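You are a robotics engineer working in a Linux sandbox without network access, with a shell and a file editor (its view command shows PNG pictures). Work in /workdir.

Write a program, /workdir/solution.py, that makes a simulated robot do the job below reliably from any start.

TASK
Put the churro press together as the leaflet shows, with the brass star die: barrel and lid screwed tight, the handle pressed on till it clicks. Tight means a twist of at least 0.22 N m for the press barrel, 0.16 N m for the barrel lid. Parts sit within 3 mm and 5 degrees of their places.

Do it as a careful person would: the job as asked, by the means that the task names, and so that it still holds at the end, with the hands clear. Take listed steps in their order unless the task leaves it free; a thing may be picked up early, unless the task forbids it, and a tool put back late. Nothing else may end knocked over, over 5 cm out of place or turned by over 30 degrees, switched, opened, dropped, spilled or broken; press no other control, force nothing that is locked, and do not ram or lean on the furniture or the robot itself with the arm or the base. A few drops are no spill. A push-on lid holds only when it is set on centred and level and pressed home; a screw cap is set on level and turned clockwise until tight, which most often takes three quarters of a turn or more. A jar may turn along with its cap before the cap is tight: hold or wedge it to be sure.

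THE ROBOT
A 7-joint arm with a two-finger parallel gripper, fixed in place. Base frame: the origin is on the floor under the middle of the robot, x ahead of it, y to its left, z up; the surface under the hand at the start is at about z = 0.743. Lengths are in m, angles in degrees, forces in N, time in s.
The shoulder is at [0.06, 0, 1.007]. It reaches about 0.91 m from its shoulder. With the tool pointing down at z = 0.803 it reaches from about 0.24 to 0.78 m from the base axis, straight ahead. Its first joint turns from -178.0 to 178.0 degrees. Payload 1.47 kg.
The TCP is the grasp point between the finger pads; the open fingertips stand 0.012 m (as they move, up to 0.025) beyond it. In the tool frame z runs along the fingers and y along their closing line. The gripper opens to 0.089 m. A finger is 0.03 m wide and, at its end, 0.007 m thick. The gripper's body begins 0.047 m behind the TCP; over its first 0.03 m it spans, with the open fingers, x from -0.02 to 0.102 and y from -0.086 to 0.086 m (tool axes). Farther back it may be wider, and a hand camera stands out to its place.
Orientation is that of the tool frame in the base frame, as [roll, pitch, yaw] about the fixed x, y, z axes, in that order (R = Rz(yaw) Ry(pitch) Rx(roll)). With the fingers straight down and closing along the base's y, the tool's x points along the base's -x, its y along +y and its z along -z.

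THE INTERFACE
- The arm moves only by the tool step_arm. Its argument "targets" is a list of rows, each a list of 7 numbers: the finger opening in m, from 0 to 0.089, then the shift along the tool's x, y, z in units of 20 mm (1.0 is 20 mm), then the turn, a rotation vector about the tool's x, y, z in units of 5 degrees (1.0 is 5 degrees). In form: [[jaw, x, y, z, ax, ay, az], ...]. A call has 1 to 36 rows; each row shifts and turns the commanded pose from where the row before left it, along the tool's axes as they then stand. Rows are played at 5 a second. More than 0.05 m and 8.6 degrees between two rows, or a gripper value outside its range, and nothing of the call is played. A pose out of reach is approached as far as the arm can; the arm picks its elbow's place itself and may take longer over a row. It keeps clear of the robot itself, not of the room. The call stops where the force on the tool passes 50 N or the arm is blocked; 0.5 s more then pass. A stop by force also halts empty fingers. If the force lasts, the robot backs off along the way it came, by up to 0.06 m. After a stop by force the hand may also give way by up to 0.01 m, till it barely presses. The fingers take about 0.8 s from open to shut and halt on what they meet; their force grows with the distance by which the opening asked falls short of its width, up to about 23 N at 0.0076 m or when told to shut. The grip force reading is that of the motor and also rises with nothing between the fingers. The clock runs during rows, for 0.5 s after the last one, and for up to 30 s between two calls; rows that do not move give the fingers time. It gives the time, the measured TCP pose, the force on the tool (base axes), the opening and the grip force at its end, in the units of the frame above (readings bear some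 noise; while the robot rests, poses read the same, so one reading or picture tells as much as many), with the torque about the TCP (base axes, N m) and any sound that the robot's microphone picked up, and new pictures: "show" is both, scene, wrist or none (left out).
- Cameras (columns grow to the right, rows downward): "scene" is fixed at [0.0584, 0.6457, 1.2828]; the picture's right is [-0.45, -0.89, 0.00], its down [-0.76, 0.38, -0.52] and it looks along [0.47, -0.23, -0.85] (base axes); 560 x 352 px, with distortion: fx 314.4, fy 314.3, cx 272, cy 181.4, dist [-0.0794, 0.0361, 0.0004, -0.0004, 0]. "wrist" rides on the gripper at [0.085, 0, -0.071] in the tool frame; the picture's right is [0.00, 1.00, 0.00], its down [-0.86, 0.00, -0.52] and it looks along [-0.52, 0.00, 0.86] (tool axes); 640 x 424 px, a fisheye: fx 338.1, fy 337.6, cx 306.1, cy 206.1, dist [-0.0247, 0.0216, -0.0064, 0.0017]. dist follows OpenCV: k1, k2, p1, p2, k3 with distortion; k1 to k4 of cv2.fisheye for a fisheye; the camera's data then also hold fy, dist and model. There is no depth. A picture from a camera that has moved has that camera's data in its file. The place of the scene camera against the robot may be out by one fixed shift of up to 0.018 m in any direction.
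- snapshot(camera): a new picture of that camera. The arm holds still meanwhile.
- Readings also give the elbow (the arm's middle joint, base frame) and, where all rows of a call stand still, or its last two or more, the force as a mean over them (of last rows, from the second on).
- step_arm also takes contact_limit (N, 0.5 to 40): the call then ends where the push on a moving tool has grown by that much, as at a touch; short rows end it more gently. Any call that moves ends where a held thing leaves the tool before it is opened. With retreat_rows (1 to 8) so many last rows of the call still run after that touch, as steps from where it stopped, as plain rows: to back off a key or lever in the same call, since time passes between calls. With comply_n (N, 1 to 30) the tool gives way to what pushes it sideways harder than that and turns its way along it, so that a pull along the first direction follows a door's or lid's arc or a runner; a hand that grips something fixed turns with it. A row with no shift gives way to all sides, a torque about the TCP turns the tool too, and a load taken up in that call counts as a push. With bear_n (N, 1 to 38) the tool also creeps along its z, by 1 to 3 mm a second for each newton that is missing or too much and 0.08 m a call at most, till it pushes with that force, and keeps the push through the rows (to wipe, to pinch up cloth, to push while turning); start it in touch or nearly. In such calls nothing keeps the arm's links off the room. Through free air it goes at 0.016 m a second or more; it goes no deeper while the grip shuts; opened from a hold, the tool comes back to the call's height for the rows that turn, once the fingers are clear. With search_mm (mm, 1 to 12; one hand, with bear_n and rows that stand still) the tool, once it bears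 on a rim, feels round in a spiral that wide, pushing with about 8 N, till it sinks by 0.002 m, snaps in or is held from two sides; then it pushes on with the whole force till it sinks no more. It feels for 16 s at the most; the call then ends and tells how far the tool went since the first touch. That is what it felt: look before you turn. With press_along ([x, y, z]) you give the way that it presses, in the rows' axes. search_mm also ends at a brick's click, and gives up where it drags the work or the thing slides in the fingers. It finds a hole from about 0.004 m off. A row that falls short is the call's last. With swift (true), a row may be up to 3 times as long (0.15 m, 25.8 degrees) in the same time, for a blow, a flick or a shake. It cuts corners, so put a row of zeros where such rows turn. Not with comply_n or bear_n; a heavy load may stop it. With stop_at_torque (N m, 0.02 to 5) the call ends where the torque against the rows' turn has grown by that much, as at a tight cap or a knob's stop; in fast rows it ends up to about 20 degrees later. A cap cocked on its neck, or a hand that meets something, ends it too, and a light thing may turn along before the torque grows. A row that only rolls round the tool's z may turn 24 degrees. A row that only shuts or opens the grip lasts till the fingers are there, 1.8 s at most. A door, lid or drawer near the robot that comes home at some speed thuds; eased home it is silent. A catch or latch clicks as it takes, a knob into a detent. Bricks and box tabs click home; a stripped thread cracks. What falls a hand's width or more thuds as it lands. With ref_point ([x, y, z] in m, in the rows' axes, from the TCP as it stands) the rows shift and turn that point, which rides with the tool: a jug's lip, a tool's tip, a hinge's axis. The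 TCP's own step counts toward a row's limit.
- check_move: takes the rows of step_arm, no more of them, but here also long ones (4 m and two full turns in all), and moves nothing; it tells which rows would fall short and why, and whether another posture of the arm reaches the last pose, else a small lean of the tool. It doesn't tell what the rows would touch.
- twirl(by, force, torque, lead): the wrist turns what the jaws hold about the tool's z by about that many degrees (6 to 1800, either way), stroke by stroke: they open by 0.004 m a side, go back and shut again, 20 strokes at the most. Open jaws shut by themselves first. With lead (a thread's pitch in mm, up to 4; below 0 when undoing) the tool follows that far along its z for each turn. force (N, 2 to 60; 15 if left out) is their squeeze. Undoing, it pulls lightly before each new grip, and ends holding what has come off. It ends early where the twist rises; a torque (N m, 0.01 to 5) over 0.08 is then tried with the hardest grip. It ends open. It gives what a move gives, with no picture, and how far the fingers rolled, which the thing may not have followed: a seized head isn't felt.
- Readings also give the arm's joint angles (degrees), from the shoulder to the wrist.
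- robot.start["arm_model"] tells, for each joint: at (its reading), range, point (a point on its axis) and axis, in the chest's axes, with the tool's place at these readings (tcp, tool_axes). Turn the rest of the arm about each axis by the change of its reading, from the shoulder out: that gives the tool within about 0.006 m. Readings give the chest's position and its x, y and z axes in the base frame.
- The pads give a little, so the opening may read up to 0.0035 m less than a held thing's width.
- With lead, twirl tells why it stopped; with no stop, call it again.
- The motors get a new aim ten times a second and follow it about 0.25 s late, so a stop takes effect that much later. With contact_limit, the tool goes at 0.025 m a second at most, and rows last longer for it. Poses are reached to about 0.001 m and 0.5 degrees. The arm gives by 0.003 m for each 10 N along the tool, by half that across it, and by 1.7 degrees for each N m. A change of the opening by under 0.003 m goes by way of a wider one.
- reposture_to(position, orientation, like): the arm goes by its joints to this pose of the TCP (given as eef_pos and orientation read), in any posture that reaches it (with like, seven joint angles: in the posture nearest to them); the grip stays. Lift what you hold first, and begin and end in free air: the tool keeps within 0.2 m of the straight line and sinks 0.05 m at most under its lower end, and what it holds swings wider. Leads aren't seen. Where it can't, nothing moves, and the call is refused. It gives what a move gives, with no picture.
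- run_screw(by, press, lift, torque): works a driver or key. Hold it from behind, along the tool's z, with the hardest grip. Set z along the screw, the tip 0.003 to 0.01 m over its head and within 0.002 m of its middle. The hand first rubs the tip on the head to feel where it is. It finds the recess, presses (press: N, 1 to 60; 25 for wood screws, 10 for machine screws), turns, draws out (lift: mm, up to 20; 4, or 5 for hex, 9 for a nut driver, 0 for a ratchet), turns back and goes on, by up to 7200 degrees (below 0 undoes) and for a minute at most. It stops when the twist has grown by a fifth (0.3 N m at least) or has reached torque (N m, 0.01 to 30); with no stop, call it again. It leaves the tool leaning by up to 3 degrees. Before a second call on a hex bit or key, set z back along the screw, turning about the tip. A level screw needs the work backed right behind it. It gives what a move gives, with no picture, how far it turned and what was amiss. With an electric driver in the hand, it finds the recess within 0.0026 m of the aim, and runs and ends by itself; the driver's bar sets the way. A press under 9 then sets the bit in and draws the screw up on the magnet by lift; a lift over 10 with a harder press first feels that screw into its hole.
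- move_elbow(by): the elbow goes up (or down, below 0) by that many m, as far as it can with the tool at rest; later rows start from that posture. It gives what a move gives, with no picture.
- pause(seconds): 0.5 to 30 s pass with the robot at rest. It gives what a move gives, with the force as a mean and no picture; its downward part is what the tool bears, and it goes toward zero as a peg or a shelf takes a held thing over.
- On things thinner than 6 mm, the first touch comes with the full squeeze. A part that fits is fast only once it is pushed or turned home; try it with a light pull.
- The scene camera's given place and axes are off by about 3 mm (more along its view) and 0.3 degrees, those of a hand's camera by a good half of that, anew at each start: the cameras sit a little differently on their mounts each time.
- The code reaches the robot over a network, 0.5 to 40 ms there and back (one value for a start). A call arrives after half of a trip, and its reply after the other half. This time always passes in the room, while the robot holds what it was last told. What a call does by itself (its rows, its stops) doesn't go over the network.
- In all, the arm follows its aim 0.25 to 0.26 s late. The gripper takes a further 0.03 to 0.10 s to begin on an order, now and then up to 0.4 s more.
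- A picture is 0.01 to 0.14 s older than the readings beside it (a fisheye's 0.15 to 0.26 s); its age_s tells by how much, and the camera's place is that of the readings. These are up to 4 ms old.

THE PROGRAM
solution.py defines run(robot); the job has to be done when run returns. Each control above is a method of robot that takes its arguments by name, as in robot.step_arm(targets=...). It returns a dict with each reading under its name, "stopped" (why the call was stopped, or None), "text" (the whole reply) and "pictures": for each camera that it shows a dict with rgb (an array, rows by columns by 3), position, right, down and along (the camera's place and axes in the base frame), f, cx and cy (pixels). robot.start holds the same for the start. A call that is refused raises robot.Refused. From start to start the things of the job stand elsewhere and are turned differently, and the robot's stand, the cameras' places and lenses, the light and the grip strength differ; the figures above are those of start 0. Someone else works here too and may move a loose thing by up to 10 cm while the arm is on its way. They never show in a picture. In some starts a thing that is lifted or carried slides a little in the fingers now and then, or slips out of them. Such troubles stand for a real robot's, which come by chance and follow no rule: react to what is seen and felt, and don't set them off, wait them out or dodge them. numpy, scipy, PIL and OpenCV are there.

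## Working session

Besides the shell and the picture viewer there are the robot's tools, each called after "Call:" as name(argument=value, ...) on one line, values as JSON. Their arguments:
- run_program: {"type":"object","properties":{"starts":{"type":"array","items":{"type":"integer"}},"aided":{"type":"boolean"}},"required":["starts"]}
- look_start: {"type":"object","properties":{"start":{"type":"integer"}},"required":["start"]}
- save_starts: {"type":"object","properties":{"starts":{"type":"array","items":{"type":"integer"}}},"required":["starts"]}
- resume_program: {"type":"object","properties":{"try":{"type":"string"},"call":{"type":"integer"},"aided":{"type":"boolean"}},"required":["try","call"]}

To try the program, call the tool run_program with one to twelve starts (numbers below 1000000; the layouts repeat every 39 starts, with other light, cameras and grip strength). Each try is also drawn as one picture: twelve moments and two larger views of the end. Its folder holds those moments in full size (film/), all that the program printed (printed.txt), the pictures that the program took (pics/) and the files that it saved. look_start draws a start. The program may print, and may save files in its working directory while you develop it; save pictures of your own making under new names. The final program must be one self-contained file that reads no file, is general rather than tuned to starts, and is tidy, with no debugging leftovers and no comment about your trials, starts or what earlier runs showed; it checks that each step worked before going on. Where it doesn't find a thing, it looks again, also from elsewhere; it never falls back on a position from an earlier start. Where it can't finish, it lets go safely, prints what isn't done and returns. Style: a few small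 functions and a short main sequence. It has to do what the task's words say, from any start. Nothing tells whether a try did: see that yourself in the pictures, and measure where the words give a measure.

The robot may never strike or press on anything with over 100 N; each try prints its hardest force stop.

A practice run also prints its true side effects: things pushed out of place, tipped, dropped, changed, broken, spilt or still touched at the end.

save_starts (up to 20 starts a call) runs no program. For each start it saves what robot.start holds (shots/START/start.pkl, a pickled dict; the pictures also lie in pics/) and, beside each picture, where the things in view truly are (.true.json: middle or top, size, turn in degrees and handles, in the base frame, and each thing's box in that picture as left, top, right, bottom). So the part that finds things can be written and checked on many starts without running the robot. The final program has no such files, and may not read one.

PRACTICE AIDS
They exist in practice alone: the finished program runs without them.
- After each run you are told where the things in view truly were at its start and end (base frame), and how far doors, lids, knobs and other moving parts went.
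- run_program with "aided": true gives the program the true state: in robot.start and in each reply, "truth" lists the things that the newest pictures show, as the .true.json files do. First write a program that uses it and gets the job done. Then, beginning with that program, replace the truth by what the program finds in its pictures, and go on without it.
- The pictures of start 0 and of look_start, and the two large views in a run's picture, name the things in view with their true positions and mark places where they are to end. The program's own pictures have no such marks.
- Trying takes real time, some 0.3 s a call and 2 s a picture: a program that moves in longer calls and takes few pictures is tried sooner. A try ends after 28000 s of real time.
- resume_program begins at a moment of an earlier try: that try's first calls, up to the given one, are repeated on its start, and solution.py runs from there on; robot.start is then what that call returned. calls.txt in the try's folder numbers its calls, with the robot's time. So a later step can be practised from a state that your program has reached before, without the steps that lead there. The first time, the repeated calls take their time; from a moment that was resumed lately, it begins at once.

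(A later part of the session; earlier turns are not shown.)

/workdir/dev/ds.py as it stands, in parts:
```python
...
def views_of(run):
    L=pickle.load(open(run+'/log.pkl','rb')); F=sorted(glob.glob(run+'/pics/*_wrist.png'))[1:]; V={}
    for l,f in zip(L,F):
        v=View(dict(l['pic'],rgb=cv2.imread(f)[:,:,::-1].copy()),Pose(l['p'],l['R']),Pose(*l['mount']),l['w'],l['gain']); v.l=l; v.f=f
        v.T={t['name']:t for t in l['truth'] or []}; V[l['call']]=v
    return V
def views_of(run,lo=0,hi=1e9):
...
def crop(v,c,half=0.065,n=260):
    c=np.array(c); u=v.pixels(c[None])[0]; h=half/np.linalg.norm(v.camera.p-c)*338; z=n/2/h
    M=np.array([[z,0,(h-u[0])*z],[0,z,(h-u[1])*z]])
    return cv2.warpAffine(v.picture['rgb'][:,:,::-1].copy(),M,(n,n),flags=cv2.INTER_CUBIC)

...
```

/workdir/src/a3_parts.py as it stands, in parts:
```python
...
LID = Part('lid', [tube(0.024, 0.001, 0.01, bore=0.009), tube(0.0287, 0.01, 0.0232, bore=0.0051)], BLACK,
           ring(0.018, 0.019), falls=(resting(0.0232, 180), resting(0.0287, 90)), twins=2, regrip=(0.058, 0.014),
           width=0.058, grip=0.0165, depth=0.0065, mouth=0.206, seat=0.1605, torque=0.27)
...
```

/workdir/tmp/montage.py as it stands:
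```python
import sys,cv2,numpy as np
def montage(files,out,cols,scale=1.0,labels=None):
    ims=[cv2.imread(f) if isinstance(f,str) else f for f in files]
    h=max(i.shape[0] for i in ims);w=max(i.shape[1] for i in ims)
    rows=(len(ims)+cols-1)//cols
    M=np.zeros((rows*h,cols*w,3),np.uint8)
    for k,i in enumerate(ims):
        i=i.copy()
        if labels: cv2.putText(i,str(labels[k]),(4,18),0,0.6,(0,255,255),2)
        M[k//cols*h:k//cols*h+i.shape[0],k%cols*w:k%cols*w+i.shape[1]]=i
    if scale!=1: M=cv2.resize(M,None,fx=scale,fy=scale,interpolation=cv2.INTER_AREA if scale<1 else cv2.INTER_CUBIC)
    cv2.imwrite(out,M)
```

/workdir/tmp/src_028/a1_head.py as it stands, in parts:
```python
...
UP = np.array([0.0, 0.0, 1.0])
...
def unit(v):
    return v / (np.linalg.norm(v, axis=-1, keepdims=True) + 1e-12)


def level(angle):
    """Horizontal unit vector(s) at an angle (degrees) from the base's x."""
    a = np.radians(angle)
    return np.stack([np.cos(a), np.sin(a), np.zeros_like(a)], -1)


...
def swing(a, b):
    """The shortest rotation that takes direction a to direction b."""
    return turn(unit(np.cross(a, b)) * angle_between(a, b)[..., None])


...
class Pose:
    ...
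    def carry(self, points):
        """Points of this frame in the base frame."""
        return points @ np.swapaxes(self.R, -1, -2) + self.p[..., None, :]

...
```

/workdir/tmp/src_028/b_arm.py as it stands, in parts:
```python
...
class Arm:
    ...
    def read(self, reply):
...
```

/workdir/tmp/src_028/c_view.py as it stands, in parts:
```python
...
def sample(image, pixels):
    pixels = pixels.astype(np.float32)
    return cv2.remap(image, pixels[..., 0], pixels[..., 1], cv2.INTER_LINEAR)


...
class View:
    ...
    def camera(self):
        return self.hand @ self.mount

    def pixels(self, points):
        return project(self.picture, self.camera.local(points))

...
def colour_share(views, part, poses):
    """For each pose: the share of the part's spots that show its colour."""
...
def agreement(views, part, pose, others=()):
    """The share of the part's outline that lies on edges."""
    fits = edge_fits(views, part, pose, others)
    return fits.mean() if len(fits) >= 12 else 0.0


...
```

```bash
cd /workdir; cat src/c_view* src/a3_parts*; cat dev/ds.py
```

```text
# ---------------------------------------------------------------- pictures

def camera_pose(picture):
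    axes = np.array([picture['right'], picture['down'], picture['along']], float).T
    return Pose(np.array(picture['position'], float), Rotation.from_matrix(axes).as_matrix())


def project(picture, points):
    """Pixels of points given in the camera's frame."""
    x, y, z = np.moveaxis(points, -1, 0)
    k, off_axis = picture['dist'], np.hypot(x, y) + 1e-12
    if picture['model'] == 'fisheye':
        t = np.arctan2(off_axis, z)
        scale = t * np.polyval([k[3], k[2], k[1], k[0], 1], np.minimum(t * t, 1.7)) / off_axis
    else:
        z = np.maximum(z, 1e-3)
        scale = np.polyval([k[1], k[0], 1], np.minimum(off_axis / z, 1.5) ** 2) / z
    return np.stack([picture['f'] * x * scale + picture['cx'], picture['fy'] * y * scale + picture['cy']], -1)


def sample(image, pixels):
    pixels = pixels.astype(np.float32)
    return cv2.remap(image, pixels[..., 0], pixels[..., 1], cv2.INTER_LINEAR)


def has_colour(rgb, colour):
    r, g, b = np.moveaxis(rgb + 6, -1, 0)
    values = np.log(r / g), np.log(g / b), rgb.mean(-1)
    return np.all([(low < v) & (v < high) for v, (low, high) in zip(values, colour)], 0)


class View:
    """A picture of the hand's camera, with the hand's pose at that moment."""

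    def __init__(self, picture, hand, mount, width, gain):
        self.picture, self.hand, self.mount = picture, hand, mount
        self.rgb = cv2.GaussianBlur((picture['rgb'] * gain).astype(np.float32), (0, 0), 0.7)
        dx, dy = (cv2.Sobel(self.rgb, -1, *order, scale=1 / 8) for order in ((1, 0), (0, 1)))
        dim = (self.rgb.mean(-1) + 40) / 140
        self.tensor = np.dstack([(dx * dx).sum(-1), (dx * dy).sum(-1), (dy * dy).sum(-1)]) / dim[..., None]
        self.free = np.zeros(dim.shape, np.float32)
        self.free[3:-48, 3:-3] = 1
        self.free[self.covered(fingers(width), hand, 4)] = 0

    @property
    def camera(self):
        return self.hand @ self.mount

    def pixels(self, points):
        return project(self.picture, self.camera.local(points))

    def covered(self, solids, pose, border):
        """The pixels that the solids cover, with a border of so many more."""
        mask = np.zeros(self.rgb.shape[:2], np.uint8)
        for solid in solids:
            hull = cv2.convexHull(self.pixels(pose.carry(wire([solid], 0.006))).round().astype(np.int32))
            cv2.fillConvexPoly(mask, hull, 1)
            cv2.polylines(mask, [hull], True, 1, 2 * border)
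        return mask > 0

    def without(self, part, pose):
        """The same view with a part blanked out."""
        view = copy(self)
        view.free = self.free * ~self.covered(part.solids, pose, 3)
        return view

    def edge_strength(self, pixels, normals):
        """Contrast across the normals; none where the picture changes along them or the hand is in the way."""
        xx, xy, yy = np.moveaxis(sample(self.tensor, pixels), -1, 0)
        across = xx * normals[..., 0] ** 2 + 2 * xy * normals[..., 0] * normals[..., 1] + yy * normals[..., 1] ** 2
        return np.sqrt(np.maximum(across - 3 * (xx + yy - across), 0)) * (sample(self.free, pixels) > 0.9)


def colour_share(views, part, poses):
    """For each pose: the share of the part's spots that show its colour."""
    hits = seen = 0
    for view in views:
        pixels = view.pixels(poses.carry(part.spots).reshape(-1, len(part.spots), 3))
        free = sample(view.free, pixels) > 0.9
        hits, seen = hits + (free & has_colour(sample(view.rgb, pixels), part.colour)).sum(1), seen + free.sum(1)
    return hits / np.maximum(seen, 3)


def colour_fit(views, part, pose):
    """How well the part's colour shows on it and ends at its outline."""
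    share = colour_share(views, part, pose)[0]
    if part.colour in (GREY, STEEL, WHITE):
        return max(share, 0.5 * (abs(pose.axis[2]) < 0.7))      # on its side, steel mirrors the mat
    around = [v.rgb[v.covered(part.solids, pose, 7) & ~v.covered(part.solids, pose, 3) & (v.free > 0)] for v in views]
    return share * (1 - has_colour(np.vstack(around + [MAT_RGB]), part.colour).mean())


def edge_matches(view, solids, pose, spread, axes, others):
    """For the body's outline in a view: how each point moves across its edge with the body's pose
    and with the camera's mount, and the offsets and weights of the picture's edges near it."""
    eye = view.camera.p
    middle = pose.p + pose.axis * np.mean([solid.centre[2] for solid in solids])
    gap = max(0.0025, np.linalg.norm(eye - middle) / 70)
    points, tangents = outline(solids, pose.local(eye), gap, lambda rays: nearest(others, pose.carry(rays)))
    points, tangents = pose.carry(points), tangents @ pose.R.T
    pixels = view.pixels(points)
    free = sample(view.free, pixels[None])[0] > 0.9 if len(points) else []
    if np.sum(free) < 5:
        return np.zeros((0, 12)), np.zeros((0, 6)), np.zeros((0, 6))
    points, tangents, pixels = points[free], tangents[free], pixels[free]
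    normals = unit(view.pixels(points + 1e-5 * tangents) - pixels)[:, ::-1] * [1, -1]
    slope = np.stack([((view.pixels(points + d) - pixels) * normals).sum(-1) for d in 1e-5 * np.eye(3)], -1) / 1e-5
    by_body = [slope @ axes, np.radians(np.cross(points - middle, slope)) @ axes]
    by_mount = [-slope @ view.hand.R, -np.radians(np.cross(points - eye, slope)) @ view.hand.R]
    jacobian = np.hstack(by_body + by_mount)
    span = np.clip(2.5 * np.linalg.norm(jacobian * spread, axis=1).max(), 4, 45)
    steps = np.arange(-span, span, 0.5)
    strength = view.edge_strength(pixels[:, None] + steps[:, None] * normals[:, None], normals[:, None])
    before, peak, after = strength[:, :-2], strength[:, 1:-1], strength[:, 2:]
    weight = np.where((peak > before) & (peak >= after) & (before * after > 0), peak ** 2 / (peak ** 2 + 5 ** 2), 0)
    offset = steps[1:-1] + 0.25 * (before - after) / np.minimum(before - 2 * peak + after, -1e-6)
    best = np.argsort(-weight, 1)[:, :6]
    return jacobian, np.take_along_axis(offset, best, 1), np.take_along_axis(weight, best, 1)


def edge_fits(views, part, pose, others=()):
    """For each point of the part's outline in the views: how well it lies on an edge."""
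    found = [edge_matches(view, part.solids, pose, np.zeros(12), np.eye(3), others) for view in views]
    _, offsets, weights = (np.vstack(v) for v in zip(*found))
    return (weights * np.exp(-0.5 * (offsets / 0.7) ** 2)).max(1)


def agreement(views, part, pose, others=()):
    """The share of the part's outline that lies on edges."""
    fits = edge_fits(views, part, pose, others)
    return fits.mean() if len(fits) >= 12 else 0.0


def align(jacobian, offsets, weights, prior, spread, tries):
    """The change that lays most outline points on edges, sought from several first guesses."""
    change = np.random.default_rng(0).normal(size=(tries, 12)) * spread * (np.arange(tries) > 0)[:, None]
    stiffness = np.diag(1 / np.maximum(prior[1], 1e-7) ** 2)
    for blur in (4, 3, 2, 2, 1.4, 1.4, 1, 1, 0.7, 0.7) if tries > 1 else (1, 0.7, 0.7, 0.7):
        miss = offsets - (change @ jacobian.T)[..., None]
        fit = weights * np.exp(-0.5 * (miss / blur) ** 2)
        pick = fit.argmax(-1)[..., None]
        fit, miss = np.take_along_axis(fit, pick, -1)[..., 0], np.take_along_axis(miss, pick, -1)[..., 0]
        weighted = (fit[..., None] * jacobian).transpose(0, 2, 1) / (2 * blur) ** 2
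        pull = weighted @ miss[..., None] - stiffness @ (prior[0] + change)[..., None]
        change = change + np.linalg.solve(weighted @ jacobian + stiffness, pull)[..., 0]
    score = fit.sum(1) - 2 * ((prior[0] + change) ** 2 @ np.diag(stiffness))
    return change[score.argmax()], fit[score.argmax()].mean()


def fit_pose(views, solids, pose, spread, others=(), mount_spread=(0,) * 6, tries=48, axes=np.eye(3)):
    """Fits a body's outline to the views. spread: how far its place (m) and turn (degrees) may be off
    along each of the axes; others: things that may hide it. With mount_spread the camera's mount is
    corrected too. Gives the pose and the share of the outline that lies on edges."""
    spread, moved, quality = np.array([*spread, *mount_spread], float), np.zeros(12), 0.0
    for scale, count in ((1, tries), (0.3, tries // 4), (0.05, 1)):
        found = [edge_matches(view, solids, pose, scale * spread, axes, others) for view in views]
        jacobian, offsets, weights = (np.vstack(v) for v in zip(*found))
        if len(jacobian) < 12:
            return pose, 0.0
        change, quality = align(jacobian, offsets, weights, (moved, spread), scale * spread, max(count, 1))
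        moved += change
        arm = pose.axis * np.mean([solid.centre[2] for solid in solids])
        spin = turn(axes @ change[3:6])
        pose = Pose(pose.p + arm + axes @ change[:3] - spin @ arm, spin @ pose.R)
        mount = views[0].mount
        mount.p, mount.R = mount.p + change[6:9], turn(change[9:]) @ mount.R
    return pose, quality


# ---------------------------------------------------------------- the parts

# Colours as ranges of log(red / green), log(green / blue) and brightness, with the mat as reference.
MAT_RGB = np.array([75.0, 98.0, 83.5])
GREEN = (-0.36, -0.12), (0.07, 0.24), (15, 170)
GREY = (-0.10, 0.10), (-0.09, 0.10), (25, 400)
STEEL = *GREY[:2], (78, 400)
BLACK = *GREY[:2], (15, 100)
WHITE = (-0.06, 0.11), (-0.02, 0.14), (85, 400)
WOOD = (0.13, 0.38), (0.22, 0.54), (45, 220)
RED = (0.15, 1.4), (-0.1, 0.2), (25, 220)
ORANGE = (0.36, 1.1), (0.26, 1.1), (40, 220)
BRASS = (0.0, 0.8), (0.5, 2.0), (25, 300)


def ring(radius, z, count=12):
    return radius * level(np.arange(count) * 360 / count) + z * UP


def resting(height=0.0, tilt=0.0, roll=0.0):
    """A way to lie on the mat: the height of the origin, and the turns from upright about y and x."""
    return Pose(height * UP, turn([0, tilt, 0]) @ turn([roll, 0, 0]))


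@dataclass(eq=False)
class Part:
    """A part in its own frame: origin in the middle of its underside, z up its axis."""
    name: str
    solids: list
    colour: tuple
    spots: np.ndarray               # where that colour shows from above
    rests: tuple = (resting(),)     # ways in which it is laid out
    falls: tuple = ()               # further ways to lie after a fall
    twins: int = 1                  # ways to lie, rolled about x, that look alike from afar
    period: float = 0               # turn about z that brings it back onto itself; 0 if round
    width: float = 0.0              # between the fingers
    grip: float = 0.0               # height on the axis where the fingers hold it
    depth: float = 0.0              # how far the fingertips go past that height
    regrip: tuple = ()              # another width and height, for standing it up again
    mouth: float = 0.0              # height of the origin over the mat where it first meets the press
    seat: float = 0.0               # that height in the finished press
    give: float = 0.002             # how far over its seat it may be let go
    least: float = 0.2              # a fit to the pictures below this is some other thing
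    wobble: float = 2.5             # a tilt that pictures do not tell from upright
    torque: float = 0.0             # for a thread: the twist that it is tightened to

    @property
    def height(self):
        return max(solid.centre[2] + solid.half[2] for solid in self.solids)

    @property
    def yaws(self):
        """Turns about z after which it looks the same."""
        return np.arange(0.0, 360, self.period or 10)

    @property
    def landing(self):
        """Height of the origin once it is put on, before any screwing."""
        return self.seat + (THREAD_LENGTH if self.torque else 0.0)


THREAD_LENGTH, THREAD_PITCH = 0.006, 0.003

# The bare steel of the handle's hub, as points and their normals: its flanks, its socket's rim and its cap.
HUB_TOP = 0.0207
HUB_FLANKS = level(np.add.outer([50, 230], np.arange(0, 81, 16)).ravel())
HUB_POINTS = np.vstack([*(0.0109 * HUB_FLANKS + z * UP for z in np.linspace(0.002, 0.017, 6)),
                        ring(0.0087, 0, 24), ring(0.007, HUB_TOP, 18), ring(0.003, HUB_TOP, 11)])
HUB_NORMALS = np.vstack([*[HUB_FLANKS] * 6, *[-UP] * 24, *[UP] * 29])

# The stand's frame: origin on the mat under the neck, x along the bridge, -y toward the front.
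PLATE_TOP = 0.0103
PLATE = Solid((-0.068, -0.095, 0.004), (0.068, 0.045, PLATE_TOP))
NECK = Part('neck', [tube(0.024, 0.054, 0.066, bore=0.0147), tube(0.0147, 0.054, 0.0643, bore=0.0137)],
            RED, ring(0.04, PLATE_TOP), width=0.048, grip=0.06, depth=0.005)
STAND = Part('stand', NECK.solids + [
    PLATE, Solid((-0.064, -0.0116, 0.048), (0.064, 0.0116, 0.0535)), tube(0.034, 0.049, 0.0537, bore=0.0137),
    *(tube(0.0068, PLATE_TOP, 0.048, x=x) for x in (-0.055, 0.055)),
    *(tube(0.0039, 0.0535, 0.0545, x=x) for x in (-0.055, 0.055))],
    RED, ring(0.06, PLATE_TOP, 24) - [0, 0.025, 0], period=360)

SEAL = Part('seal', [tube(0.0295, 0.0008, 0.0039, bore=0.0248)], ORANGE, ring(0.0272, 0.003),
            rests=(resting(), resting(0.004), resting(0.008)),
            width=0.059, grip=0.002, depth=0.003, mouth=0.066, seat=0.054, give=0.006)
DIE = Part('star die', [tube(0.0125, 0.001, 0.024), tube(0.0228, 0.0245, 0.031)], BRASS,
           np.vstack([ring(0.016, 0.029, 8), ring(0.005, 0.012, 4)]),
           rests=(resting(), resting(0.009, 66)), falls=(resting(0.031, 180),), regrip=(0.025, 0.013),
           width=0.046, grip=0.028, depth=0.006, mouth=0.066, seat=0.042, give=0.016)
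BARREL = Part('barrel', [tube(0.028, 0.0005, 0.1096, bore=0.0245)], GREY, ring(0.0262, 0.1096),
              falls=(resting(0.028, 90),), regrip=(0.056, 0.075),
              width=0.056, grip=0.097, depth=0.015, mouth=0.074, seat=0.058, torque=0.33)
PLUNGER = Part('plunger', [tube(0.024, 0.002, 0.015), tube(0.0049, 0.015, 0.1305)], WHITE, ring(0.016, 0.012),
               falls=(resting(0.026, 99.4),), regrip=(0.010, 0.06),
               width=0.010, grip=0.122, depth=0.012, mouth=0.168, seat=0.074, give=0.008)
LID = Part('lid', [tube(0.024, 0.001, 0.01, bore=0.009), tube(0.0287, 0.01, 0.0232, bore=0.0051)], BLACK,
           ring(0.018, 0.019), falls=(resting(0.0232, 180), resting(0.0287, 90)), twins=2, regrip=(0.058, 0.014),
           width=0.058, grip=0.0165, depth=0.0065, mouth=0.206, seat=0.1605, torque=0.27)
HANDLE = Part('handle', [tube(0.0109, 0, 0.0115, bore=0.0064), tube(0.0109, 0.0115, 0.0184),
                         Solid((-0.0475, -0.0084, 0.001), (0.0475, 0.0084, 0.0172))],
              WOOD, np.array([(x, 0, 0.012) for x in (-0.04, -0.03, -0.02, 0.02, 0.03, 0.04)]), period=180,
              falls=(resting(HUB_TOP, 180), resting(0.0109, 0, 90), resting(0.0475, 90)), twins=4,
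              width=0.022, grip=0.0105, depth=0.0075, mouth=0.206, seat=0.1945, wobble=10)
DISH = Part('drip dish', [tube(0.029, 0, 0.017, bore=0.026, floor=0.0035)], STEEL,
            np.vstack([ring(0.0275, 0.017), ring(0.01, 0.004)]),
            falls=(resting(0.017, 180), resting(0.029, 90)), twins=2,
            width=0.058, grip=0.0095, depth=0.0055, mouth=0.012, seat=0.012, give=0.003, least=0.33)
PARTS = [SEAL, DIE, BARREL, PLUNGER, LID, HANDLE, DISH]


def with_parts(base, parts):
    """The stand and the parts in their places on it, as one body."""
    return replace(base, solids=base.solids + [solid.raised(part.seat) for part in parts for solid in part.solids])
import sys,glob,pickle,os,numpy as np,cv2
sys.path.insert(0,'/workdir/tmp')
from montage import montage
exec(''.join(open(f).read() for f in sorted(glob.glob('/workdir/src/*.py'))))
np.set_printoptions(precision=4,suppress=True,linewidth=200)
RUNS=sorted(glob.glob('/workdir/runs/01[45]_*'))
def load(run):
    D=pickle.load(open(run+'/log.pkl','rb')); mount=Pose(*D['mount']); V={}; T={}
    gain=find_mat([l['pic'] for l in D['log'][:5]])[1]
    for l in D['log']:
        v=View(l['pic'],Pose(l['p'],l['R']),mount,l['w'],gain); v.l=l; V.setdefault(l['tag'],[]).append(v)
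        T.update({t['name']:t for t in l['truth']})
    return V,T,mount,Pose(*D['mat'])
def true_stand(T):
    s=T['churro press stand']; p=np.array([*s['centre'][:2],TABLE])+0.025*level(s['yaw']+90.0)
    return Pose(p,turn(s['yaw']*UP))
def overlay(v,solids,pose,zoom=4,half=None,gap=0.004):
    P,_=outline(solids,pose.local(v.camera.p),gap); u=v.pixels(pose.carry(P))
    c=(u.min(0)+u.max(0))/2; h=half or int((u.max(0)-u.min(0)).max()/2+10)
    z=zoom if half else 440/(2*h)
    M=np.array([[z,0,(h-c[0])*z],[0,z,(h-c[1])*z]]); n=int(round(2*h*z))
    im=cv2.warpAffine(v.picture['rgb'][:,:,::-1].copy(),M,(n,n),flags=cv2.INTER_CUBIC)
    fr=sample(v.free,u[None])[0]>0.9
    for q,f in zip(u@M[:,:2].T+M[:,2],fr): cv2.circle(im,(int(q[0]*16),int(q[1]*16)),20,(255,255,0) if f else (255,0,255),-1,cv2.LINE_AA,4)
    return im
def use_given(V,m):
    for vs in V.values():
        for v in vs: v.hand=camera_pose(v.picture)@m.inverse()
def edge_report(items,span=0.004,minn=60):
    """items: (view, solids, pose). Hough over the two offsets of each edge."""
    acc={}; d=np.arange(-span,span+1e-9,0.0002); D1,D2=np.meshgrid(d,d,indexing='ij')
    for v,solids,pose in items:
        eye=pose.local(v.camera.p)
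        for si,s in enumerate(solids):
            P,Tn=s.edges(eye,0.003)
            rays=P[:,None]+unit(eye-P)[:,None]*np.geomspace(0.0004,0.13,40)[:,None]
            ok=distance(solids,rays).min(1)>-0.0001; P,Tn=P[ok],Tn[ok]
            if not len(P): continue
            W=pose.carry(P); u=v.pixels(W); n=unit(v.pixels(W+1e-5*Tn@pose.R.T)-u)[:,::-1]*[1,-1]
            G=np.stack([((v.pixels(W+e)-u)*n).sum(-1) for e in 1e-5*np.eye(3)],-1)/1e-5@pose.R
            st=np.arange(-16,16.01,0.25); S=v.edge_strength(u[:,None]+st[:,None]*n[:,None],n[:,None])
            pk=np.zeros_like(S); c=(S[:,1:-1]>S[:,:-2])&(S[:,1:-1]>=S[:,2:]); pk[:,1:-1]=c*S[:,1:-1]**2/(S[:,1:-1]**2+25)
            pk=ndimage.gaussian_filter1d(pk,2.0,axis=1)*5.0
            fr=sample(v.free,u[None])[0]>.9
            for p,t,g,row in zip(P[fr],Tn[fr],G[fr],pk[fr]):
                q=p-s.centre
                if s.bore is not None:
                    e1=unit(q*[1,1,0])
                    if abs(t[2])>.9: key=(si,'side',round(np.hypot(*q[:2]),4),0); e2=0*UP
                    else: key=(si,'ring',round(np.hypot(*q[:2]),4),round(p[2],4)); e2=UP
                else:
                    k=int(np.argmax(abs(t)))
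                    if k==2: continue
                    j=1-k; e1=np.eye(3)[j]*np.sign(q[j]); e2=UP; key=(si,'xy'[j],round(abs(p[j]) if abs(s.centre[j])<1e-6 else p[j],4),round(p[2],4))
                a=acc.setdefault(key,[0,0]); a[0]=a[0]+np.interp(D1*(g@e1)+D2*(g@e2),st,row); a[1]+=1
    for key,(A,n) in sorted(acc.items()):
        if n<minn: continue
        A=A/n; Z=A-2e3*D2**2; i,j=np.unravel_index(Z.argmax(),A.shape); c=len(d)//2; i0=A[:,c].argmax()
        print('  ',*key,'n',n,'now %.2f'%A[c,c],'| out %+.1f up %+.1f -> %.2f'%(d[i]*1e3,d[j]*1e3,A[i,j]),'| out only %+.1f -> %.2f'%(d[i0]*1e3,A[i0,c]))
def load_cal(run):
    V,T,m,mat=load(run); f='/workdir/tmp/cal_'+os.path.basename(run)+'.pkl'
    if not os.path.exists(f):
        s,q=fit_pose(V['cal']+V['survey'],STAND.solids,true_stand(T),(.002,.002,.0002,0,0,1),(),(.002,.002,.002,.15,.15,.15),tries=16)
        pickle.dump((m.p,m.R,s.p,s.R),open(f,'wb'))
    m.p,m.R,sp,sR=pickle.load(open(f,'rb'))
    return V,T,m,mat,Pose(sp,sR)

TN={'seal':'barrel seal','star die':'star die','barrel':'press barrel','plunger':'press plunger','lid':'barrel lid','handle':'wooden handle','drip dish':'drip dish','stand':'churro press stand'}
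NOTES=[]
def note(*a): NOTES.append(a)
def views_of(run):
    L=pickle.load(open(run+'/log.pkl','rb')); F=sorted(glob.glob(run+'/pics/*_wrist.png'))[1:]; V={}
    for l,f in zip(L,F):
        v=View(dict(l['pic'],rgb=cv2.imread(f)[:,:,::-1].copy()),Pose(l['p'],l['R']),Pose(*l['mount']),l['w'],l['gain']); v.l=l; v.f=f
        v.T={t['name']:t for t in l['truth'] or []}; V[l['call']]=v
    return V
def views_of(run,lo=0,hi=1e9):
    run=run if '/' in run else '/workdir/runs/'+run
    L=pickle.load(open(run+'/log.pkl','rb')); F=sorted(glob.glob(run+'/pics/*_wrist.png'),key=lambda f:int(os.path.basename(f).split('_')[0]))[1:]; V={}; mount=None; T={}
    for l,f in zip(L,F):
        T=dict(T,**{t['name']:t for t in l['truth'] or []})
        if lo<=l['call']<=hi:
            v=View(dict(l['pic'],rgb=cv2.imread(f)[:,:,::-1].copy()),Pose(l['p'],l['R']),Pose(*l['mount']),l['w'],l['gain']); v.l=l; v.f=f
            v.T=T; V[l['call']]=v
    return V
def crop(v,c,half=0.065,n=260):
    c=np.array(c); u=v.pixels(c[None])[0]; h=half/np.linalg.norm(v.camera.p-c)*338; z=n/2/h
    M=np.array([[z,0,(h-u[0])*z],[0,z,(h-u[1])*z]])
    return cv2.warpAffine(v.picture['rgb'][:,:,::-1].copy(),M,(n,n),flags=cv2.INTER_CUBIC)

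class FakeArm(Arm):
    def __init__(s,pose,joints,width,mount): s.pose,s.joints,s.width,s.mount,s.jaw=pose,joints,width,mount,0.0
def bench_of(run,lo,hi,fitted):
    sv=list(views_of(run,lo,hi).values())[-5:]
    b=Bench(); b.mat=find_mat([v.picture for v in sv])[0]; S=Survey(sv,b.mat); b.stand=S.find_stand()[0]; b.fitted=PARTS[:fitted]
    for p in b.todo():
        pose,q=S.find(p,p.rests,b.things())
        if q>0.2: b.loose[p]=pose
    b.clutter=S.clutter(b.things()); return b,sv
```

```bash
cd /workdir; cat > tmp/v55.py <<'E'
exec(open('/workdir/dev/ds.py').read())
V=views_of('030_start55',493,975)
pose=Pose(np.array([0.4084,0.3038,0.7719]),swing(UP,level(-119.6)))
ims=[]
for c,v in V.items():
    if np.linalg.norm(v.camera.p-pose.p)<0.3:
        sh=colour_share([v],LID,pose)[0]; ag=agreement([v],LID,pose)
        px=v.pixels(pose.carry(LID.spots)); rgb=sample(v.rgb,px[None])[0]
        print(c,'share %.2f agree %.2f'%(sh,ag),'facing %.2f'%(unit(v.camera.p-pose.p)@pose.axis),np.median(rgb,0))
        if len(ims)<8: ims.append(crop(v,pose.p+0.01*pose.axis,0.05,240))
cv2.imwrite('/workdir/tmp/a.png',np.vstack([np.hstack(ims[:4]),np.hstack(ims[4:8])]))
E
python tmp/v55.py | head -24
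```

```text
498 share 0.33 agree 0.02 facing -0.46 [34.4166 41.5565 36.0701]
503 share 0.33 agree 0.06 facing 0.24 [30.207  30.1966 29.7146]
509 share 0.33 agree 0.06 facing 0.55 [26.8979 27.4754 26.9383]
514 share 0.25 agree 0.04 facing -0.23 [15.8119 18.1796 15.3115]
538 share 0.42 agree 0.03 facing -0.45 [34.4244 39.7273 36.1607]
543 share 0.33 agree 0.06 facing 0.24 [33.2376 33.4123 32.8746]
549 share 0.33 agree 0.04 facing 0.55 [28.8623 29.607  28.9285]
554 share 0.17 agree 0.04 facing -0.23 [15.0752 18.0129 15.6342]
578 share 0.50 agree 0.03 facing -0.52 [37.2477 38.0832 36.5169]
583 share 0.33 agree 0.04 facing 0.46 [33.5013 39.8071 34.9924]
589 share 0.42 agree 0.05 facing 0.17 [27.0736 27.8743 26.697 ]
594 share 0.33 agree 0.05 facing -0.16 [18.9081 19.4434 18.7834]
600 share 0.42 agree 0.06 facing -0.16 [50.2362 50.4259 49.7891]
624 share 0.33 agree 0.03 facing -0.45 [39.0941 48.039  41.3287]
629 share 0.33 agree 0.06 facing 0.24 [32.807  32.743  32.0632]
635 share 0.33 agree 0.06 facing 0.55 [25.6884 27.5443 27.3881]
640 share 0.17 agree 0.04 facing -0.23 [13.504  15.2602 13.2889]
664 share 0.33 agree 0.03 facing -0.45 [35.1752 41.6721 37.1711]
669 share 0.42 agree 0.07 facing 0.24 [37.9504 37.7592 37.3117]
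675 share 0.33 agree 0.05 facing 0.55 [27.7112 29.7726 28.6042]
680 share 0.17 agree 0.04 facing -0.23 [12.6513 14.4805 12.7203]
686 share 0.42 agree 0.05 facing -0.16 [53.6567 53.7465 53.7597]
711 share 0.33 agree 0.02 facing -0.45 [36.9759 43.8622 38.9963]
716 share 0.33 agree 0.07 facing 0.24 [35.3146 34.9869 34.4112]
```

View /workdir/tmp/a.png

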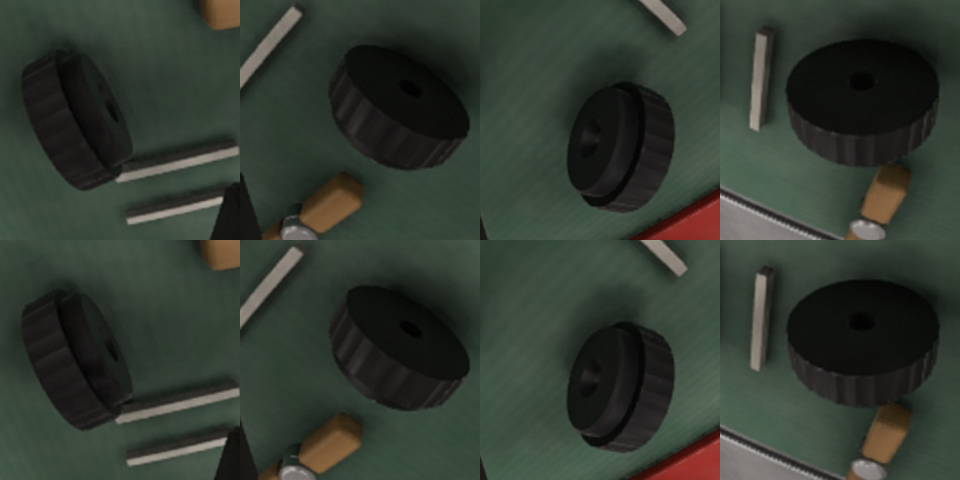

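```bash
cd /workdir; cat src/d_survey*
```

```text
# ---------------------------------------------------------------- finding things

MAT_HALF = 0.168, 0.26


def score(found):
    return found[1]


def grid(half, cell):
    x, y = (np.arange(-round(h / cell), round(h / cell) + 1) * cell for h in half)
    return np.dstack([*np.meshgrid(x, y), np.zeros((len(y), len(x)))])


def largest_patch(mask):
    labels, _ = ndimage.label(ndimage.binary_opening(mask, iterations=2))
    return labels == 1 + np.argmax(np.bincount(labels.ravel(), minlength=2)[1:])


def find_mat(pictures):
    """The mat's pose (x away from the robot) and the gains that give it its usual colour, or None."""
    points = grid((0.9, 1.0), 0.005) + TABLE * UP
    colours = np.array([sample(p['rgb'], project(p, camera_pose(p).local(points))) for p in pictures], float)
    r, g, b = np.moveaxis(colours, -1, 0)
    green = (g * g > 1.25 * r * b) & (g > 1.06 * r) & (g > 0.98 * b) & (g > 25)
    mat = largest_patch(green.any(0))
    if mat.sum() < 2000:
        return None
    (x, y), size, angle = cv2.minAreaRect(points[mat][:, :2].astype(np.float32))
    centre, yaw = np.array([x, y, TABLE]), angle + 90.0 * (size[0] > size[1])
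    yaw += 180 * (level(yaw) @ (centre - SHOULDER) < 0)
    return Pose(centre, turn(yaw * UP)), MAT_RGB / np.median(colours[green & mat], 0)


class Survey:
    """Several views from above, laid over each other in level layers over the mat.
    Given the views of an earlier time, it heeds only what has changed since."""
    CELL, STEP, HALF = 0.002, 0.004, (0.28, 0.46)

    def __init__(self, views, mat, earlier=()):
        self.views, self.mat, self.layers = views, mat, {}
        self.earlier = Survey(earlier, mat) if earlier else None
        self.points = grid(self.HALF, self.CELL)

    def off_mat(self, by):
        return (np.abs(self.points[..., :2]) > np.add(MAT_HALF, by)).any(-1)

    def flatten(self, view, z, *images):
        """Images of a view, laid on the level plane z over the mat."""
        coarse = view.pixels(self.mat.carry(self.points[::10, ::10] + z * UP))
        rows, columns = np.indices(self.points.shape[:2]) / 10
        pixels = sample(coarse.astype(np.float32), np.dstack([columns, rows]))
        return [sample(image, pixels) for image in images]

    def edges(self, index):
        """Edge directions (as doubled angles) on which the views agree in one layer."""
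        if index not in self.layers:
            total = count = 0
            for view in self.views:
                rgb, free = self.flatten(view, index * self.STEP, view.rgb, view.free)
                dx, dy = (cv2.Sobel(rgb, -1, *order, scale=1 / 8) for order in ((1, 0), (0, 1)))
                xx, xy, yy = (cv2.transform(v, np.ones((1, 3))) for v in (dx * dx, dx * dy, dy * dy))
                total, count = total + free * (xx - yy + 2j * xy) / (xx + yy + 8 ** 2), count + free
            known = self.earlier.edges(index) if self.earlier else 0
            self.layers[index] = (total / np.maximum(count, 2) - known).astype(np.complex64)
        return self.layers[index]

    def match(self, part, rest):
        """How well the part, lying as rest, fits the edges at each place on the mat."""
        points, tangents = outline(part.solids, rest.local(100 * UP), 0.006)
        points, tangents = rest.carry(points), tangents @ rest.R.T
        total = np.zeros(self.points.shape[:2], np.float32)
        for point, tangent in zip(points, tangents):
            layer = self.edges(round(point[2] / self.STEP))
            agree = (layer * np.complex64(-(tangent[0] - 1j * tangent[1]) ** 2)).real
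            total += np.roll(agree, -np.round(point[1::-1] / self.CELL).astype(int), (0, 1))
        return total / len(points)

    def candidates(self, part, ways):
        """Poses for the part, the best by edges and colour first."""
        found = []
        for way in ways:
            span = part.period if abs(way.axis[2]) > 0.99 else 360
            for yaw in np.arange(0, span or 1, 12):
                rest = Pose(way.p, turn(yaw * UP) @ way.R)
                match = self.match(part, rest)
                peaks = np.flatnonzero(match == cv2.dilate(match, np.ones((9, 9))))
                peaks = peaks[np.argsort(-match.flat[peaks])[:25]]
                poses = self.mat @ rest.shifted(self.points.reshape(-1, 3)[peaks])
                shares = colour_share(self.views, part, poses) + bool(self.earlier)
                found += [(Pose(p, poses.R), s) for p, s in zip(poses.p, match.flat[peaks] * shares)]
        return [pose for pose, _ in sorted(found, key=score, reverse=True)]

    def refine(self, part, guess, others):
        """The part's pose near a guess and how well it fits; not at all if it would lie within another thing."""
        spin = 5 if part.period or abs(guess.axis[2]) < 0.9 else 0
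        pose, quality = fit_pose(self.views, part.solids, guess, (0.002, 0.002, 0.0015, 5, 5, spin), tries=24)
        colour = colour_fit(self.views, part, pose)
        if self.earlier and quality:
            quality -= edge_fits(self.earlier.views, part, pose).sum() / len(edge_fits(self.views, part, pose))
            colour = (1 + colour) / 2
        return pose, quality * colour * (np.mean(nearest(others, pose.carry(wire(part.solids, 0.01))) < -0.001) < 0.1)

    def find(self, part, ways, others=()):
        """The part's likeliest pose, if it lies in one of these ways, and how well it fits."""
        tried, best = [], (None, 0.0)
        for guess in self.candidates(part, ways)[:30]:
            if len(tried) < 5 and best[1] < 0.45 and all(np.linalg.norm(guess.p - p) > 0.008 for p in tried):
                tried.append(guess.p)
                best = max(best, self.refine(part, guess, others), key=score)
        return best

    def find_fallen(self, part, others):
        """The same for a part that may lie any way up, on the mat or on the stand's plate."""
        return max((self.find(part, [way, way.shifted(PLATE_TOP * UP)], others) for way in part.rests + part.falls),
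                   key=score)

    def find_stand(self):
        """The same for the stand: first its red plate, then the way it faces."""
        red, green = (sum(self.flatten(view, PLATE_TOP, has_colour(view.rgb, colour) * view.free)[0]
                          for view in self.views) for colour in (RED, GREEN))
        plate = largest_patch((red > 1.5) & (green < 0.5) & ~self.off_mat(0.04))
        if plate.sum() < 1000:
            return None, 0.0
        (x, y), _, angle = cv2.minAreaRect(self.points[plate][:, :2].astype(np.float32))
        guesses = [self.mat @ Pose([x, y, 0] - R @ PLATE.centre * [1, 1, 0], R)
                   for R in turn(np.outer(angle + np.arange(0, 360, 90), UP))]
        return max((fit_pose(self.views, STAND.solids, guess, (0.004, 0.004, 0, 0, 0, 4)) for guess in guesses),
                   key=score)

    def clutter(self, things):
        """Distances from whatever else lies low on the table, in layers over the mat."""
        floor, taken = [], []
        for view in self.views:
            known = np.any([view.covered(part.solids, pose, 3) for part, pose in things], 0)
            green, grey = has_colour(view.rgb, GREEN), has_colour(view.rgb, GREY)
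            grey &= ndimage.grey_opening(green | grey | known, size=17)     # a narrow patch is a label, not the table
            floor.append(np.dstack([green, grey, ~known]).astype(np.float32) * view.free[..., None])
        for index in range(1, 10):
            seen = np.array([self.flatten(v, index * self.STEP, f)[0] > 0.5 for v, f in zip(self.views, floor)])
            bare = seen[..., 0] | seen[..., 1] & self.off_mat(-0.01)
            filled = ((seen[..., 2] & ~bare).sum(0) >= 2) & ~bare.any(0)
            taken.append(ndimage.binary_opening(filled, np.ones((2, 2))))
        taken = np.logical_and.accumulate(taken[:1] + taken)
        return ndimage.distance_transform_edt(~taken, (self.STEP, self.CELL, self.CELL))
```

```bash
cd /workdir; awk '$1>=335 && $1<=470' runs/030_start57/notes.txt | cut -c1-190 | head -40; echo; echo 84; awk '$1>=125 && $1<=400' runs/030_start84/notes.txt | cut -c1-190 | head -70
```

```text
338 468s reached (0.1 0.1 0.3)
339 469s gripped 0.058 0.0575 [35.0, 11.0, 25.0, 142.0, -10.0, 28.0, 74.0]
344 478s heard thud
345 480s SABOTAGE dropped lid 0.2 35 True
345 480s TROUBLE let go
351 489s truth barrel lid [0.257, 0.36, 0.754] -> [-0.079, 0.549, 0.769] tilt 90
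363 500s stand 0.2854 [0.4093 0.4741 0.7430 t0.0 y-72.5] err(-0.4 -0.7) y-72.0
363 500s refound handle 0.4362 [0.6000 0.2919 0.7415 t1.2 y104.1] err(0.2 -0.2 -1.0) T t0 y-76.0
363 500s refound drip dish 0.5027 [0.4499 0.3041 0.7413 t2.6 y45.0] err(-0.8 0.8 -1.2) T t0 y114.0
363 500s refound lid 0.4505 [-0.0955 0.5588 0.7691 t87.6 y-28.2] err(-6.5 4.1 0.6) T t90 y-120.0
387 554s located lid 0.2604 [-0.0965 0.5590 0.7685 t87.6 y-28.3] err(-7.5 4.2 -0.0) T t90 y-120.0
387 554s twin lid 48.63 [-0.0969 0.5595 0.7686 t89.1 y-24.7] err(-8.0 4.6 -0.2) T t90 y-120.0
387 554s twin lid 127.8 [-0.0687 0.5427 0.7687 t89.9 y138.5] err(0.4 -0.4 -0.3) T t90 y-120.0
387 554s plan lid 14.7 53
393 565s located lid 0.4011 [-0.0680 0.5427 0.7687 t88.1 y149.1] err(0.9 -0.7 0.0) T t90 y-120.0
407 580s reached (-0.1 -0.1 0.1)
408 581s gripped 0.058 0.0581 [122.0, 47.0, -2.0, 85.0, -40.0, 76.0, 1.0]
414 592s held lid 0.6671 [0.4104 0.4730 0.9807 t3.2 y157.7] err(0.0 -0.5 -0.8) T t2 y-162.0 (0.4 0.2 -1.3)
414 592s press 0.2214 [0.4090 0.4741 0.7430 t0.0 y-72.2] err(-0.8 -0.7) y-72.0
419 598s press 0.1934 [0.4090 0.4737 0.7430 t0.0 y-72.4] err(-0.8 -1.0) y-72.0
419 598s TROUBLE the press is not where it was
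419 598s rest lid 11.26 [0.2474 0.3498 0.7482 t15.0 y-179.1] err(-220.2 -165.7 -262.7) T t2 y-162.0
432 626s truth barrel lid [0.465, 0.517, 1.022] -> [0.247, 0.349, 0.754] tilt 0
444 636s stand 0.3171 [0.4090 0.4744 0.7430 t0.0 y-72.4] err(-0.8 -0.3) y-72.0
444 636s refound handle 0.4595 [0.5998 0.2917 0.7411 t1.4 y103.8] err(-0.0 -0.4 -1.4) T t0 y-76.0
444 636s refound drip dish 0.5192 [0.4503 0.3040 0.7415 t1.9 y45.0] err(-0.7 0.7 -1.0) T t0 y114.0
444 636s refound lid 0.5028 [0.2484 0.3487 0.7441 t4.5 y180.0] err(0.6 0.1 1.6) T t0 y-139.0
466 678s located lid 0.5901 [0.2469 0.3493 0.7427 t0.0 y179.9] err(-0.1 0.3 0.2) T t0 y-139.0
466 678s twin lid 210.4 [0.2470 0.3495 0.7427 t0.0 y179.9] err(-0.0 0.5 0.2) T t0 y-139.0
466 678s twin lid 35.37 [0.2469 0.3494 0.7759 t179.6 y179.9] err(-0.0 0.4 10.4) T t0 y-139.0
466 678s plan lid 0.1 0

84
128 169s truth barrel seal [0.515, 0.494, 0.842] -> [0.514, 0.494, 0.799] tilt 0
133 176s press 0.5264 [0.5143 0.4933 0.7430 t0.0 y-28.1] err(-0.5 0.2) y-28.0
133 176s inspect seal 0.4602 [0.5138 0.4944 0.7959 t0.0 y41.9] err(-0.2 0.4 -1.1) T t0 y-54.0
148 196s located star die 0.4259 [0.2217 0.5904 0.7505 t65.9 y129.1] err(0.4 -0.4 0.1) T t66 y-171.0
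148 196s plan star die 13.8 60
154 205s located star die 0.4094 [0.2216 0.5904 0.7504 t65.5 y129.1] err(0.3 -0.4 0.1) T t66 y-171.0
171 221s reached (0.5 0.4 -0.1)
172 222s gripped 0.046 0.046 [79.0, 52.0, -5.0, 69.0, 4.0, 69.0, 119.0]
178 230s held star die 0.557 [0.5166 0.4908 0.8378 t4.0 y121.8] err(1.3 -2.0 -1.3) T t3 y164.0 (2.4 -0.2 -2.5)
178 230s press 0.3999 [0.5154 0.4920 0.7430 t0.0 y-29.1] err(0.7 -1.1) y-28.0
187 240s lowered star die 0.01752 (-0.9 -0.1 -0.4) row 7: contact
188 257s searched star die 0.01687 (-3.4 -4.7 7.0) None
189 258s lowered star die 0.01697 (-1.6 -2.9 2.2) row 2: contact
194 261s held star die 0.5987 [0.5146 0.4927 0.8389 t1.9 y120.6] err(1.9 -1.7 -0.2) T t1 y163.0 (-0.4 -0.1 0.6)
194 261s press 0.4336 [0.5149 0.4926 0.7430 t0.0 y-29.1] err(0.2 -0.5) y-28.0
203 270s lowered star die 0.01943 (3.5 2.2 -2.7) row 6: contact
204 288s searched star die 0.01659 (0.3 0.3 4.0) None
205 289s lowered star die 0.01658 (1.9 3.5 0.0) row 2: contact
210 292s held star die 0.5961 [0.5137 0.4933 0.8387 t1.5 y121.2] err(1.0 -2.0 -0.3) T t0 y163.0 (-0.5 0.1 0.6)
210 292s press 0.4488 [0.5146 0.4925 0.7430 t0.0 y-28.9] err(-0.1 -0.6) y-28.0
219 302s lowered star die 0.01707 (0.6 -0.2 0.9) row 7: contact
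220 307s searched star die 0.01712 (-0.2 0.0 0.4) row 3: it sank and bears again, or is held from two sides
221 308s lowered star die 0.01702 (1.0 0.7 0.6) row 3: contact
226 311s held star die 0.5627 [0.5152 0.4921 0.8395 t0.1 y121.1] err(1.2 -1.9 -0.5) T t1 y163.0 (-0.0 -0.0 -0.0)
226 311s press 0.4536 [0.5146 0.4927 0.7430 t0.0 y-28.9] err(-0.1 -0.4) y-28.0
235 321s lowered star die 0.0207 (0.2 -0.6 -1.4) row 5: contact
236 328s searched star die 0.01699 (0.2 -0.2 0.8) row 3: it sank and bears again, or is held from two sides
237 329s lowered star die 0.01699 (-0.8 0.6 0.7) row 3: contact
242 332s held star die 0.5395 [0.5138 0.4925 0.8386 t0.2 y121.1] err(1.8 -1.6 -0.4) T t1 y163.0 (-0.1 -0.0 0.2)
242 332s press 0.4513 [0.5145 0.4927 0.7430 t0.0 y-29.0] err(-0.2 -0.4) y-28.0
245 337s lowered star die 0.02207 (1.5 -1.1 -0.9) row 5: contact
246 342s searched star die 0.01709 (-0.6 0.0 1.1) row 3: it sank and bears again, or is held from two sides
247 343s lowered star die 0.01709 (1.4 0.0 0.4) row 3: contact
247 343s TROUBLE the star die would not go in
247 343s rest star die 9.482 [0.5114 0.2646 0.7452 t15.0 y-150.4] err(-3.8 -232.1 -94.3) T t1 y163.0
259 366s truth star die [0.512, 0.494, 0.855] -> [0.51, 0.261, 0.759] tilt 0
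271 376s stand 0.5054 [0.5142 0.4936 0.7430 t0.0 y-27.9] err(-0.6 0.6) y-28.0
271 376s refound star die 0.4039 [0.5107 0.2615 0.7458 t4.6 y119.4] err(-0.5 1.0 2.8) T t0 y162.0
271 376s refound barrel 0.4279 [0.3550 0.4092 0.7431 t0.4 y45.0] err(0.1 0.9 0.1) T t0 y-125.0
271 376s refound plunger 0.6712 [0.3406 0.6765 0.7433 t0.2 y45.0] err(-0.6 0.6 0.3) T t0 y-160.0
271 376s refound lid 0.5466 [0.5764 0.2195 0.7436 t2.8 y45.0] err(0.2 0.9 1.0) T t0 y-68.0
271 376s refound handle 0.5383 [0.3974 0.5641 0.7442 t3.6 y56.2] err(-0.1 -0.5 1.6) T t0 y56.0
271 376s refound drip dish 0.4747 [0.4266 0.3375 0.7420 t2.1 y45.1] err(-0.2 1.3 -0.5) T t0 y-28.0
287 403s located star die 0.5623 [0.5097 0.2609 0.7427 t0.0 y119.5] err(-0.3 -0.1 -0.3) T t0 y162.0
287 403s plan star die 0.2 0
293 409s located star die 0.5963 [0.5097 0.2611 0.7429 t0.0 y119.5] err(-0.3 0.1 -0.1) T t0 y162.0
310 424s reached (0.1 -0.7 -0.5)
311 426s gripped 0.046 0.0459 [2.0, 28.0, 30.0, 116.0, -21.0, 41.0, -95.0]
317 432s held star die 0.5835 [0.5137 0.4938 0.8392 t1.2 y122.5] err(-0.5 0.0 0.2) T t0 y165.0 (-0.5 0.4 -0.5)
317 432s press 0.4757 [0.5142 0.4936 0.7430 t0.0 y-28.0] err(-0.6 0.5) y-28.0
326 442s lowered star die 0.01007 (0.5 -0.6 -1.9) row 8: contact
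335 449s truth star die [0.514, 0.494, 0.855] -> [0.514, 0.493, 0.801] tilt 0
340 456s press 0.4993 [0.5142 0.4933 0.7430 t0.0 y-28.0] err(-0.5 0.3) y-28.0
340 456s inspect star die 0.5994 [0.5146 0.4936 0.7843 t0.0 y122.0] err(0.6 0.6 -0.7) T t0 y165.0
355 472s located barrel 0.4876 [0.3549 0.4083 0.7421 t0.0 y45.0] err(-0.1 0.3 -0.9) T t0 y-125.0
355 472s plan barrel 0 0
361 478s located barrel 0.5001 [0.3550 0.4083 0.7422 t0.0 y45.0] err(-0.0 0.3 -0.8) T t0 y-125.0
378 493s reached (0.0 -0.0 -0.3)
379 494s gripped 0.056 0.0556 [52.0, 16.0, 2.0, 119.0, -1.0, 46.0, -30.0]
382 498s STOP row 8: the held thing left the tool [0.39, 0.422, 0.95]
382 498s TROUBLE a move fell short: row 8: the held thing left the tool
388 507s truth press barrel [0.355, 0.408, 0.798] -> [0.363, 0.409, 0.798] tilt 0
400 517s stand 0.3832 [0.5140 0.4934 0.7430 t0.0 y-28.0] err(-0.8 0.3) y-28.0
400 517s refound plunger 0.6897 [0.3406 0.6763 0.7436 t0.4 y45.0] err(-0.6 0.7 0.6) T t0 y-160.0
400 517s refound lid 0.5607 [0.5759 0.2197 0.7440 t3.0 y45.0] err(-0.3 1.2 1.5) T t0 y-68.0
400 517s refound handle 0.5407 [0.3969 0.5645 0.7431 t4.3 y56.1] err(-0.7 -0.0 0.6) T t0 y56.0
400 517s refound drip dish 0.4864 [0.4265 0.3371 0.7424 t1.7 y45.1] err(-0.3 0.9 -0.1) T t0 y-28.0
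400 517s refound barrel 0.4922 [0.3629 0.4092 0.7431 t0.1 y45.0] err(-0.2 0.1 0.1) T t0 y-122.0
```

```bash
cd /workdir; awk '$1>=520 && $1<=600' runs/030_start61/notes.txt | cut -c1-190 | head -30; python - <<'E'
import re,glob,numpy as np
good=[];bad=[]
for f in glob.glob('/workdir/runs/0[23]*/notes.txt'):
    for l in open(f):
        m=re.search(r's press ([\d.e-]+) \[.*err\(([-\d.]+) ([-\d.]+)\)',l)
        if m:
            q=float(m[1]); e=np.hypot(float(m[2]),float(m[3]))
            (good if e<3 else bad).append((q,round(e,1),f.split('/')[3]))
print(len(good),sorted(good)[:14]); print(len(bad),sorted(bad,reverse=True)[:20])
E
```

```text
529 686s reached (0.3 -0.4 0.7)
530 688s gripped 0.058 0.0577 [32.0, 45.0, 16.0, 85.0, -25.0, 63.0, -36.0]
536 702s held drip dish 0.533 [0.2762 0.4514 0.7838 t0.6 y129.8] err(1.2 -0.6 0.3) T t0 y-19.0 (-0.5 -0.0 0.0)
536 702s press 0.4294 [0.3256 0.5101 0.7431 t0.0 y-40.1] err(0.5 -0.0) y-40.0
542 713s lowered drip dish -0.0002002 (-0.1 -0.6 0.2) row 3: contact
550 721s truth drip dish [0.275, 0.452, 0.792] -> [0.275, 0.451, 0.763] tilt 0
556 736s press 0.4329 [0.3258 0.5100 0.7431 t0.0 y-40.4] err(0.7 -0.2) y-40.0
556 736s inspect drip dish 0.5828 [0.2753 0.4506 0.7552 t0.0 y129.9] err(0.3 -0.4 0.7) T t0 y-19.0
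557 746s push 11 32 (-0.0 -0.1 0.0)
559 752s ELBOW [152.2, 40.6, -80.1, 136.0, 45.5, 36.1, 167.8]
559 752s SHORT 0.0267 17.98 [152.2, 40.6, -80.1, 136.0, 45.5, 36.1, 167.8] model roll -115.5 stretch 0
559 752s TROUBLE a move fell short: None
561 754s ELBOW [155.7, 34.2, -83.6, 136.9, 35.0, 35.2, 174.9]
561 754s SHORT 0.06087 0.16 [155.7, 34.2, -83.6, 136.9, 35.0, 35.2, 174.9] model roll -144.4 stretch 0
562 755s SHORT 0.0201 0.1 [155.7, 34.2, -83.6, 136.9, 35.0, 35.2, 174.9] model roll -143.5 stretch 0
563 756s SHORT 0.2372 0 [155.7, 34.2, -83.6, 136.9, 35.0, 35.2, 174.9] model roll -155 stretch 0
564 760s reposture [155.7, 34.2, -83.6, 136.9, 35.0, 35.2, 174.9] [64.9, -22.4, 1.4, 108.9, 0.4, 93.4, -0.8]
579 773s stand 0.243 [0.3253 0.5095 0.7430 t0.0 y-40.4] err(0.2 -0.7) y-40.0
579 773s refound drip dish 0.5229 [0.2748 0.4511 0.7556 t0.3 y129.9] err(-0.1 0.1 1.1) T t0 y-19.0
579 773s push 11 32 (-0.0 -0.1 0.0)
1334 [(0.0, np.float64(0.2), '029_start44'), (0.0, np.float64(0.4), '029_start41'), (0.1342, np.float64(0.6), '026_start35'), (0.1934, np.float64(1.3), '030_start57'), (0.2011, np.float64(0.9), '024_start1'), (0.213, np.float64(1.0), '024_start1'), (0.2214, np.float64(1.1), '030_start57'), (0.2228, np.float64(0.9), '024_start1'), (0.2234, np.float64(0.6), '024_start1'), (0.224, np.float64(1.4), '030_start58'), (0.2377, np.float64(1.2), '024_start10'), (0.2397, np.float64(2.5), '024_start11'), (0.2633, np.float64(0.3), '024_start1'), (0.2703, np.float64(0.0), '024_start1')]
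2 [(0.3952, np.float64(3.8), '030_start58'), (0.3058, np.float64(4.7), '029_start47')]
```

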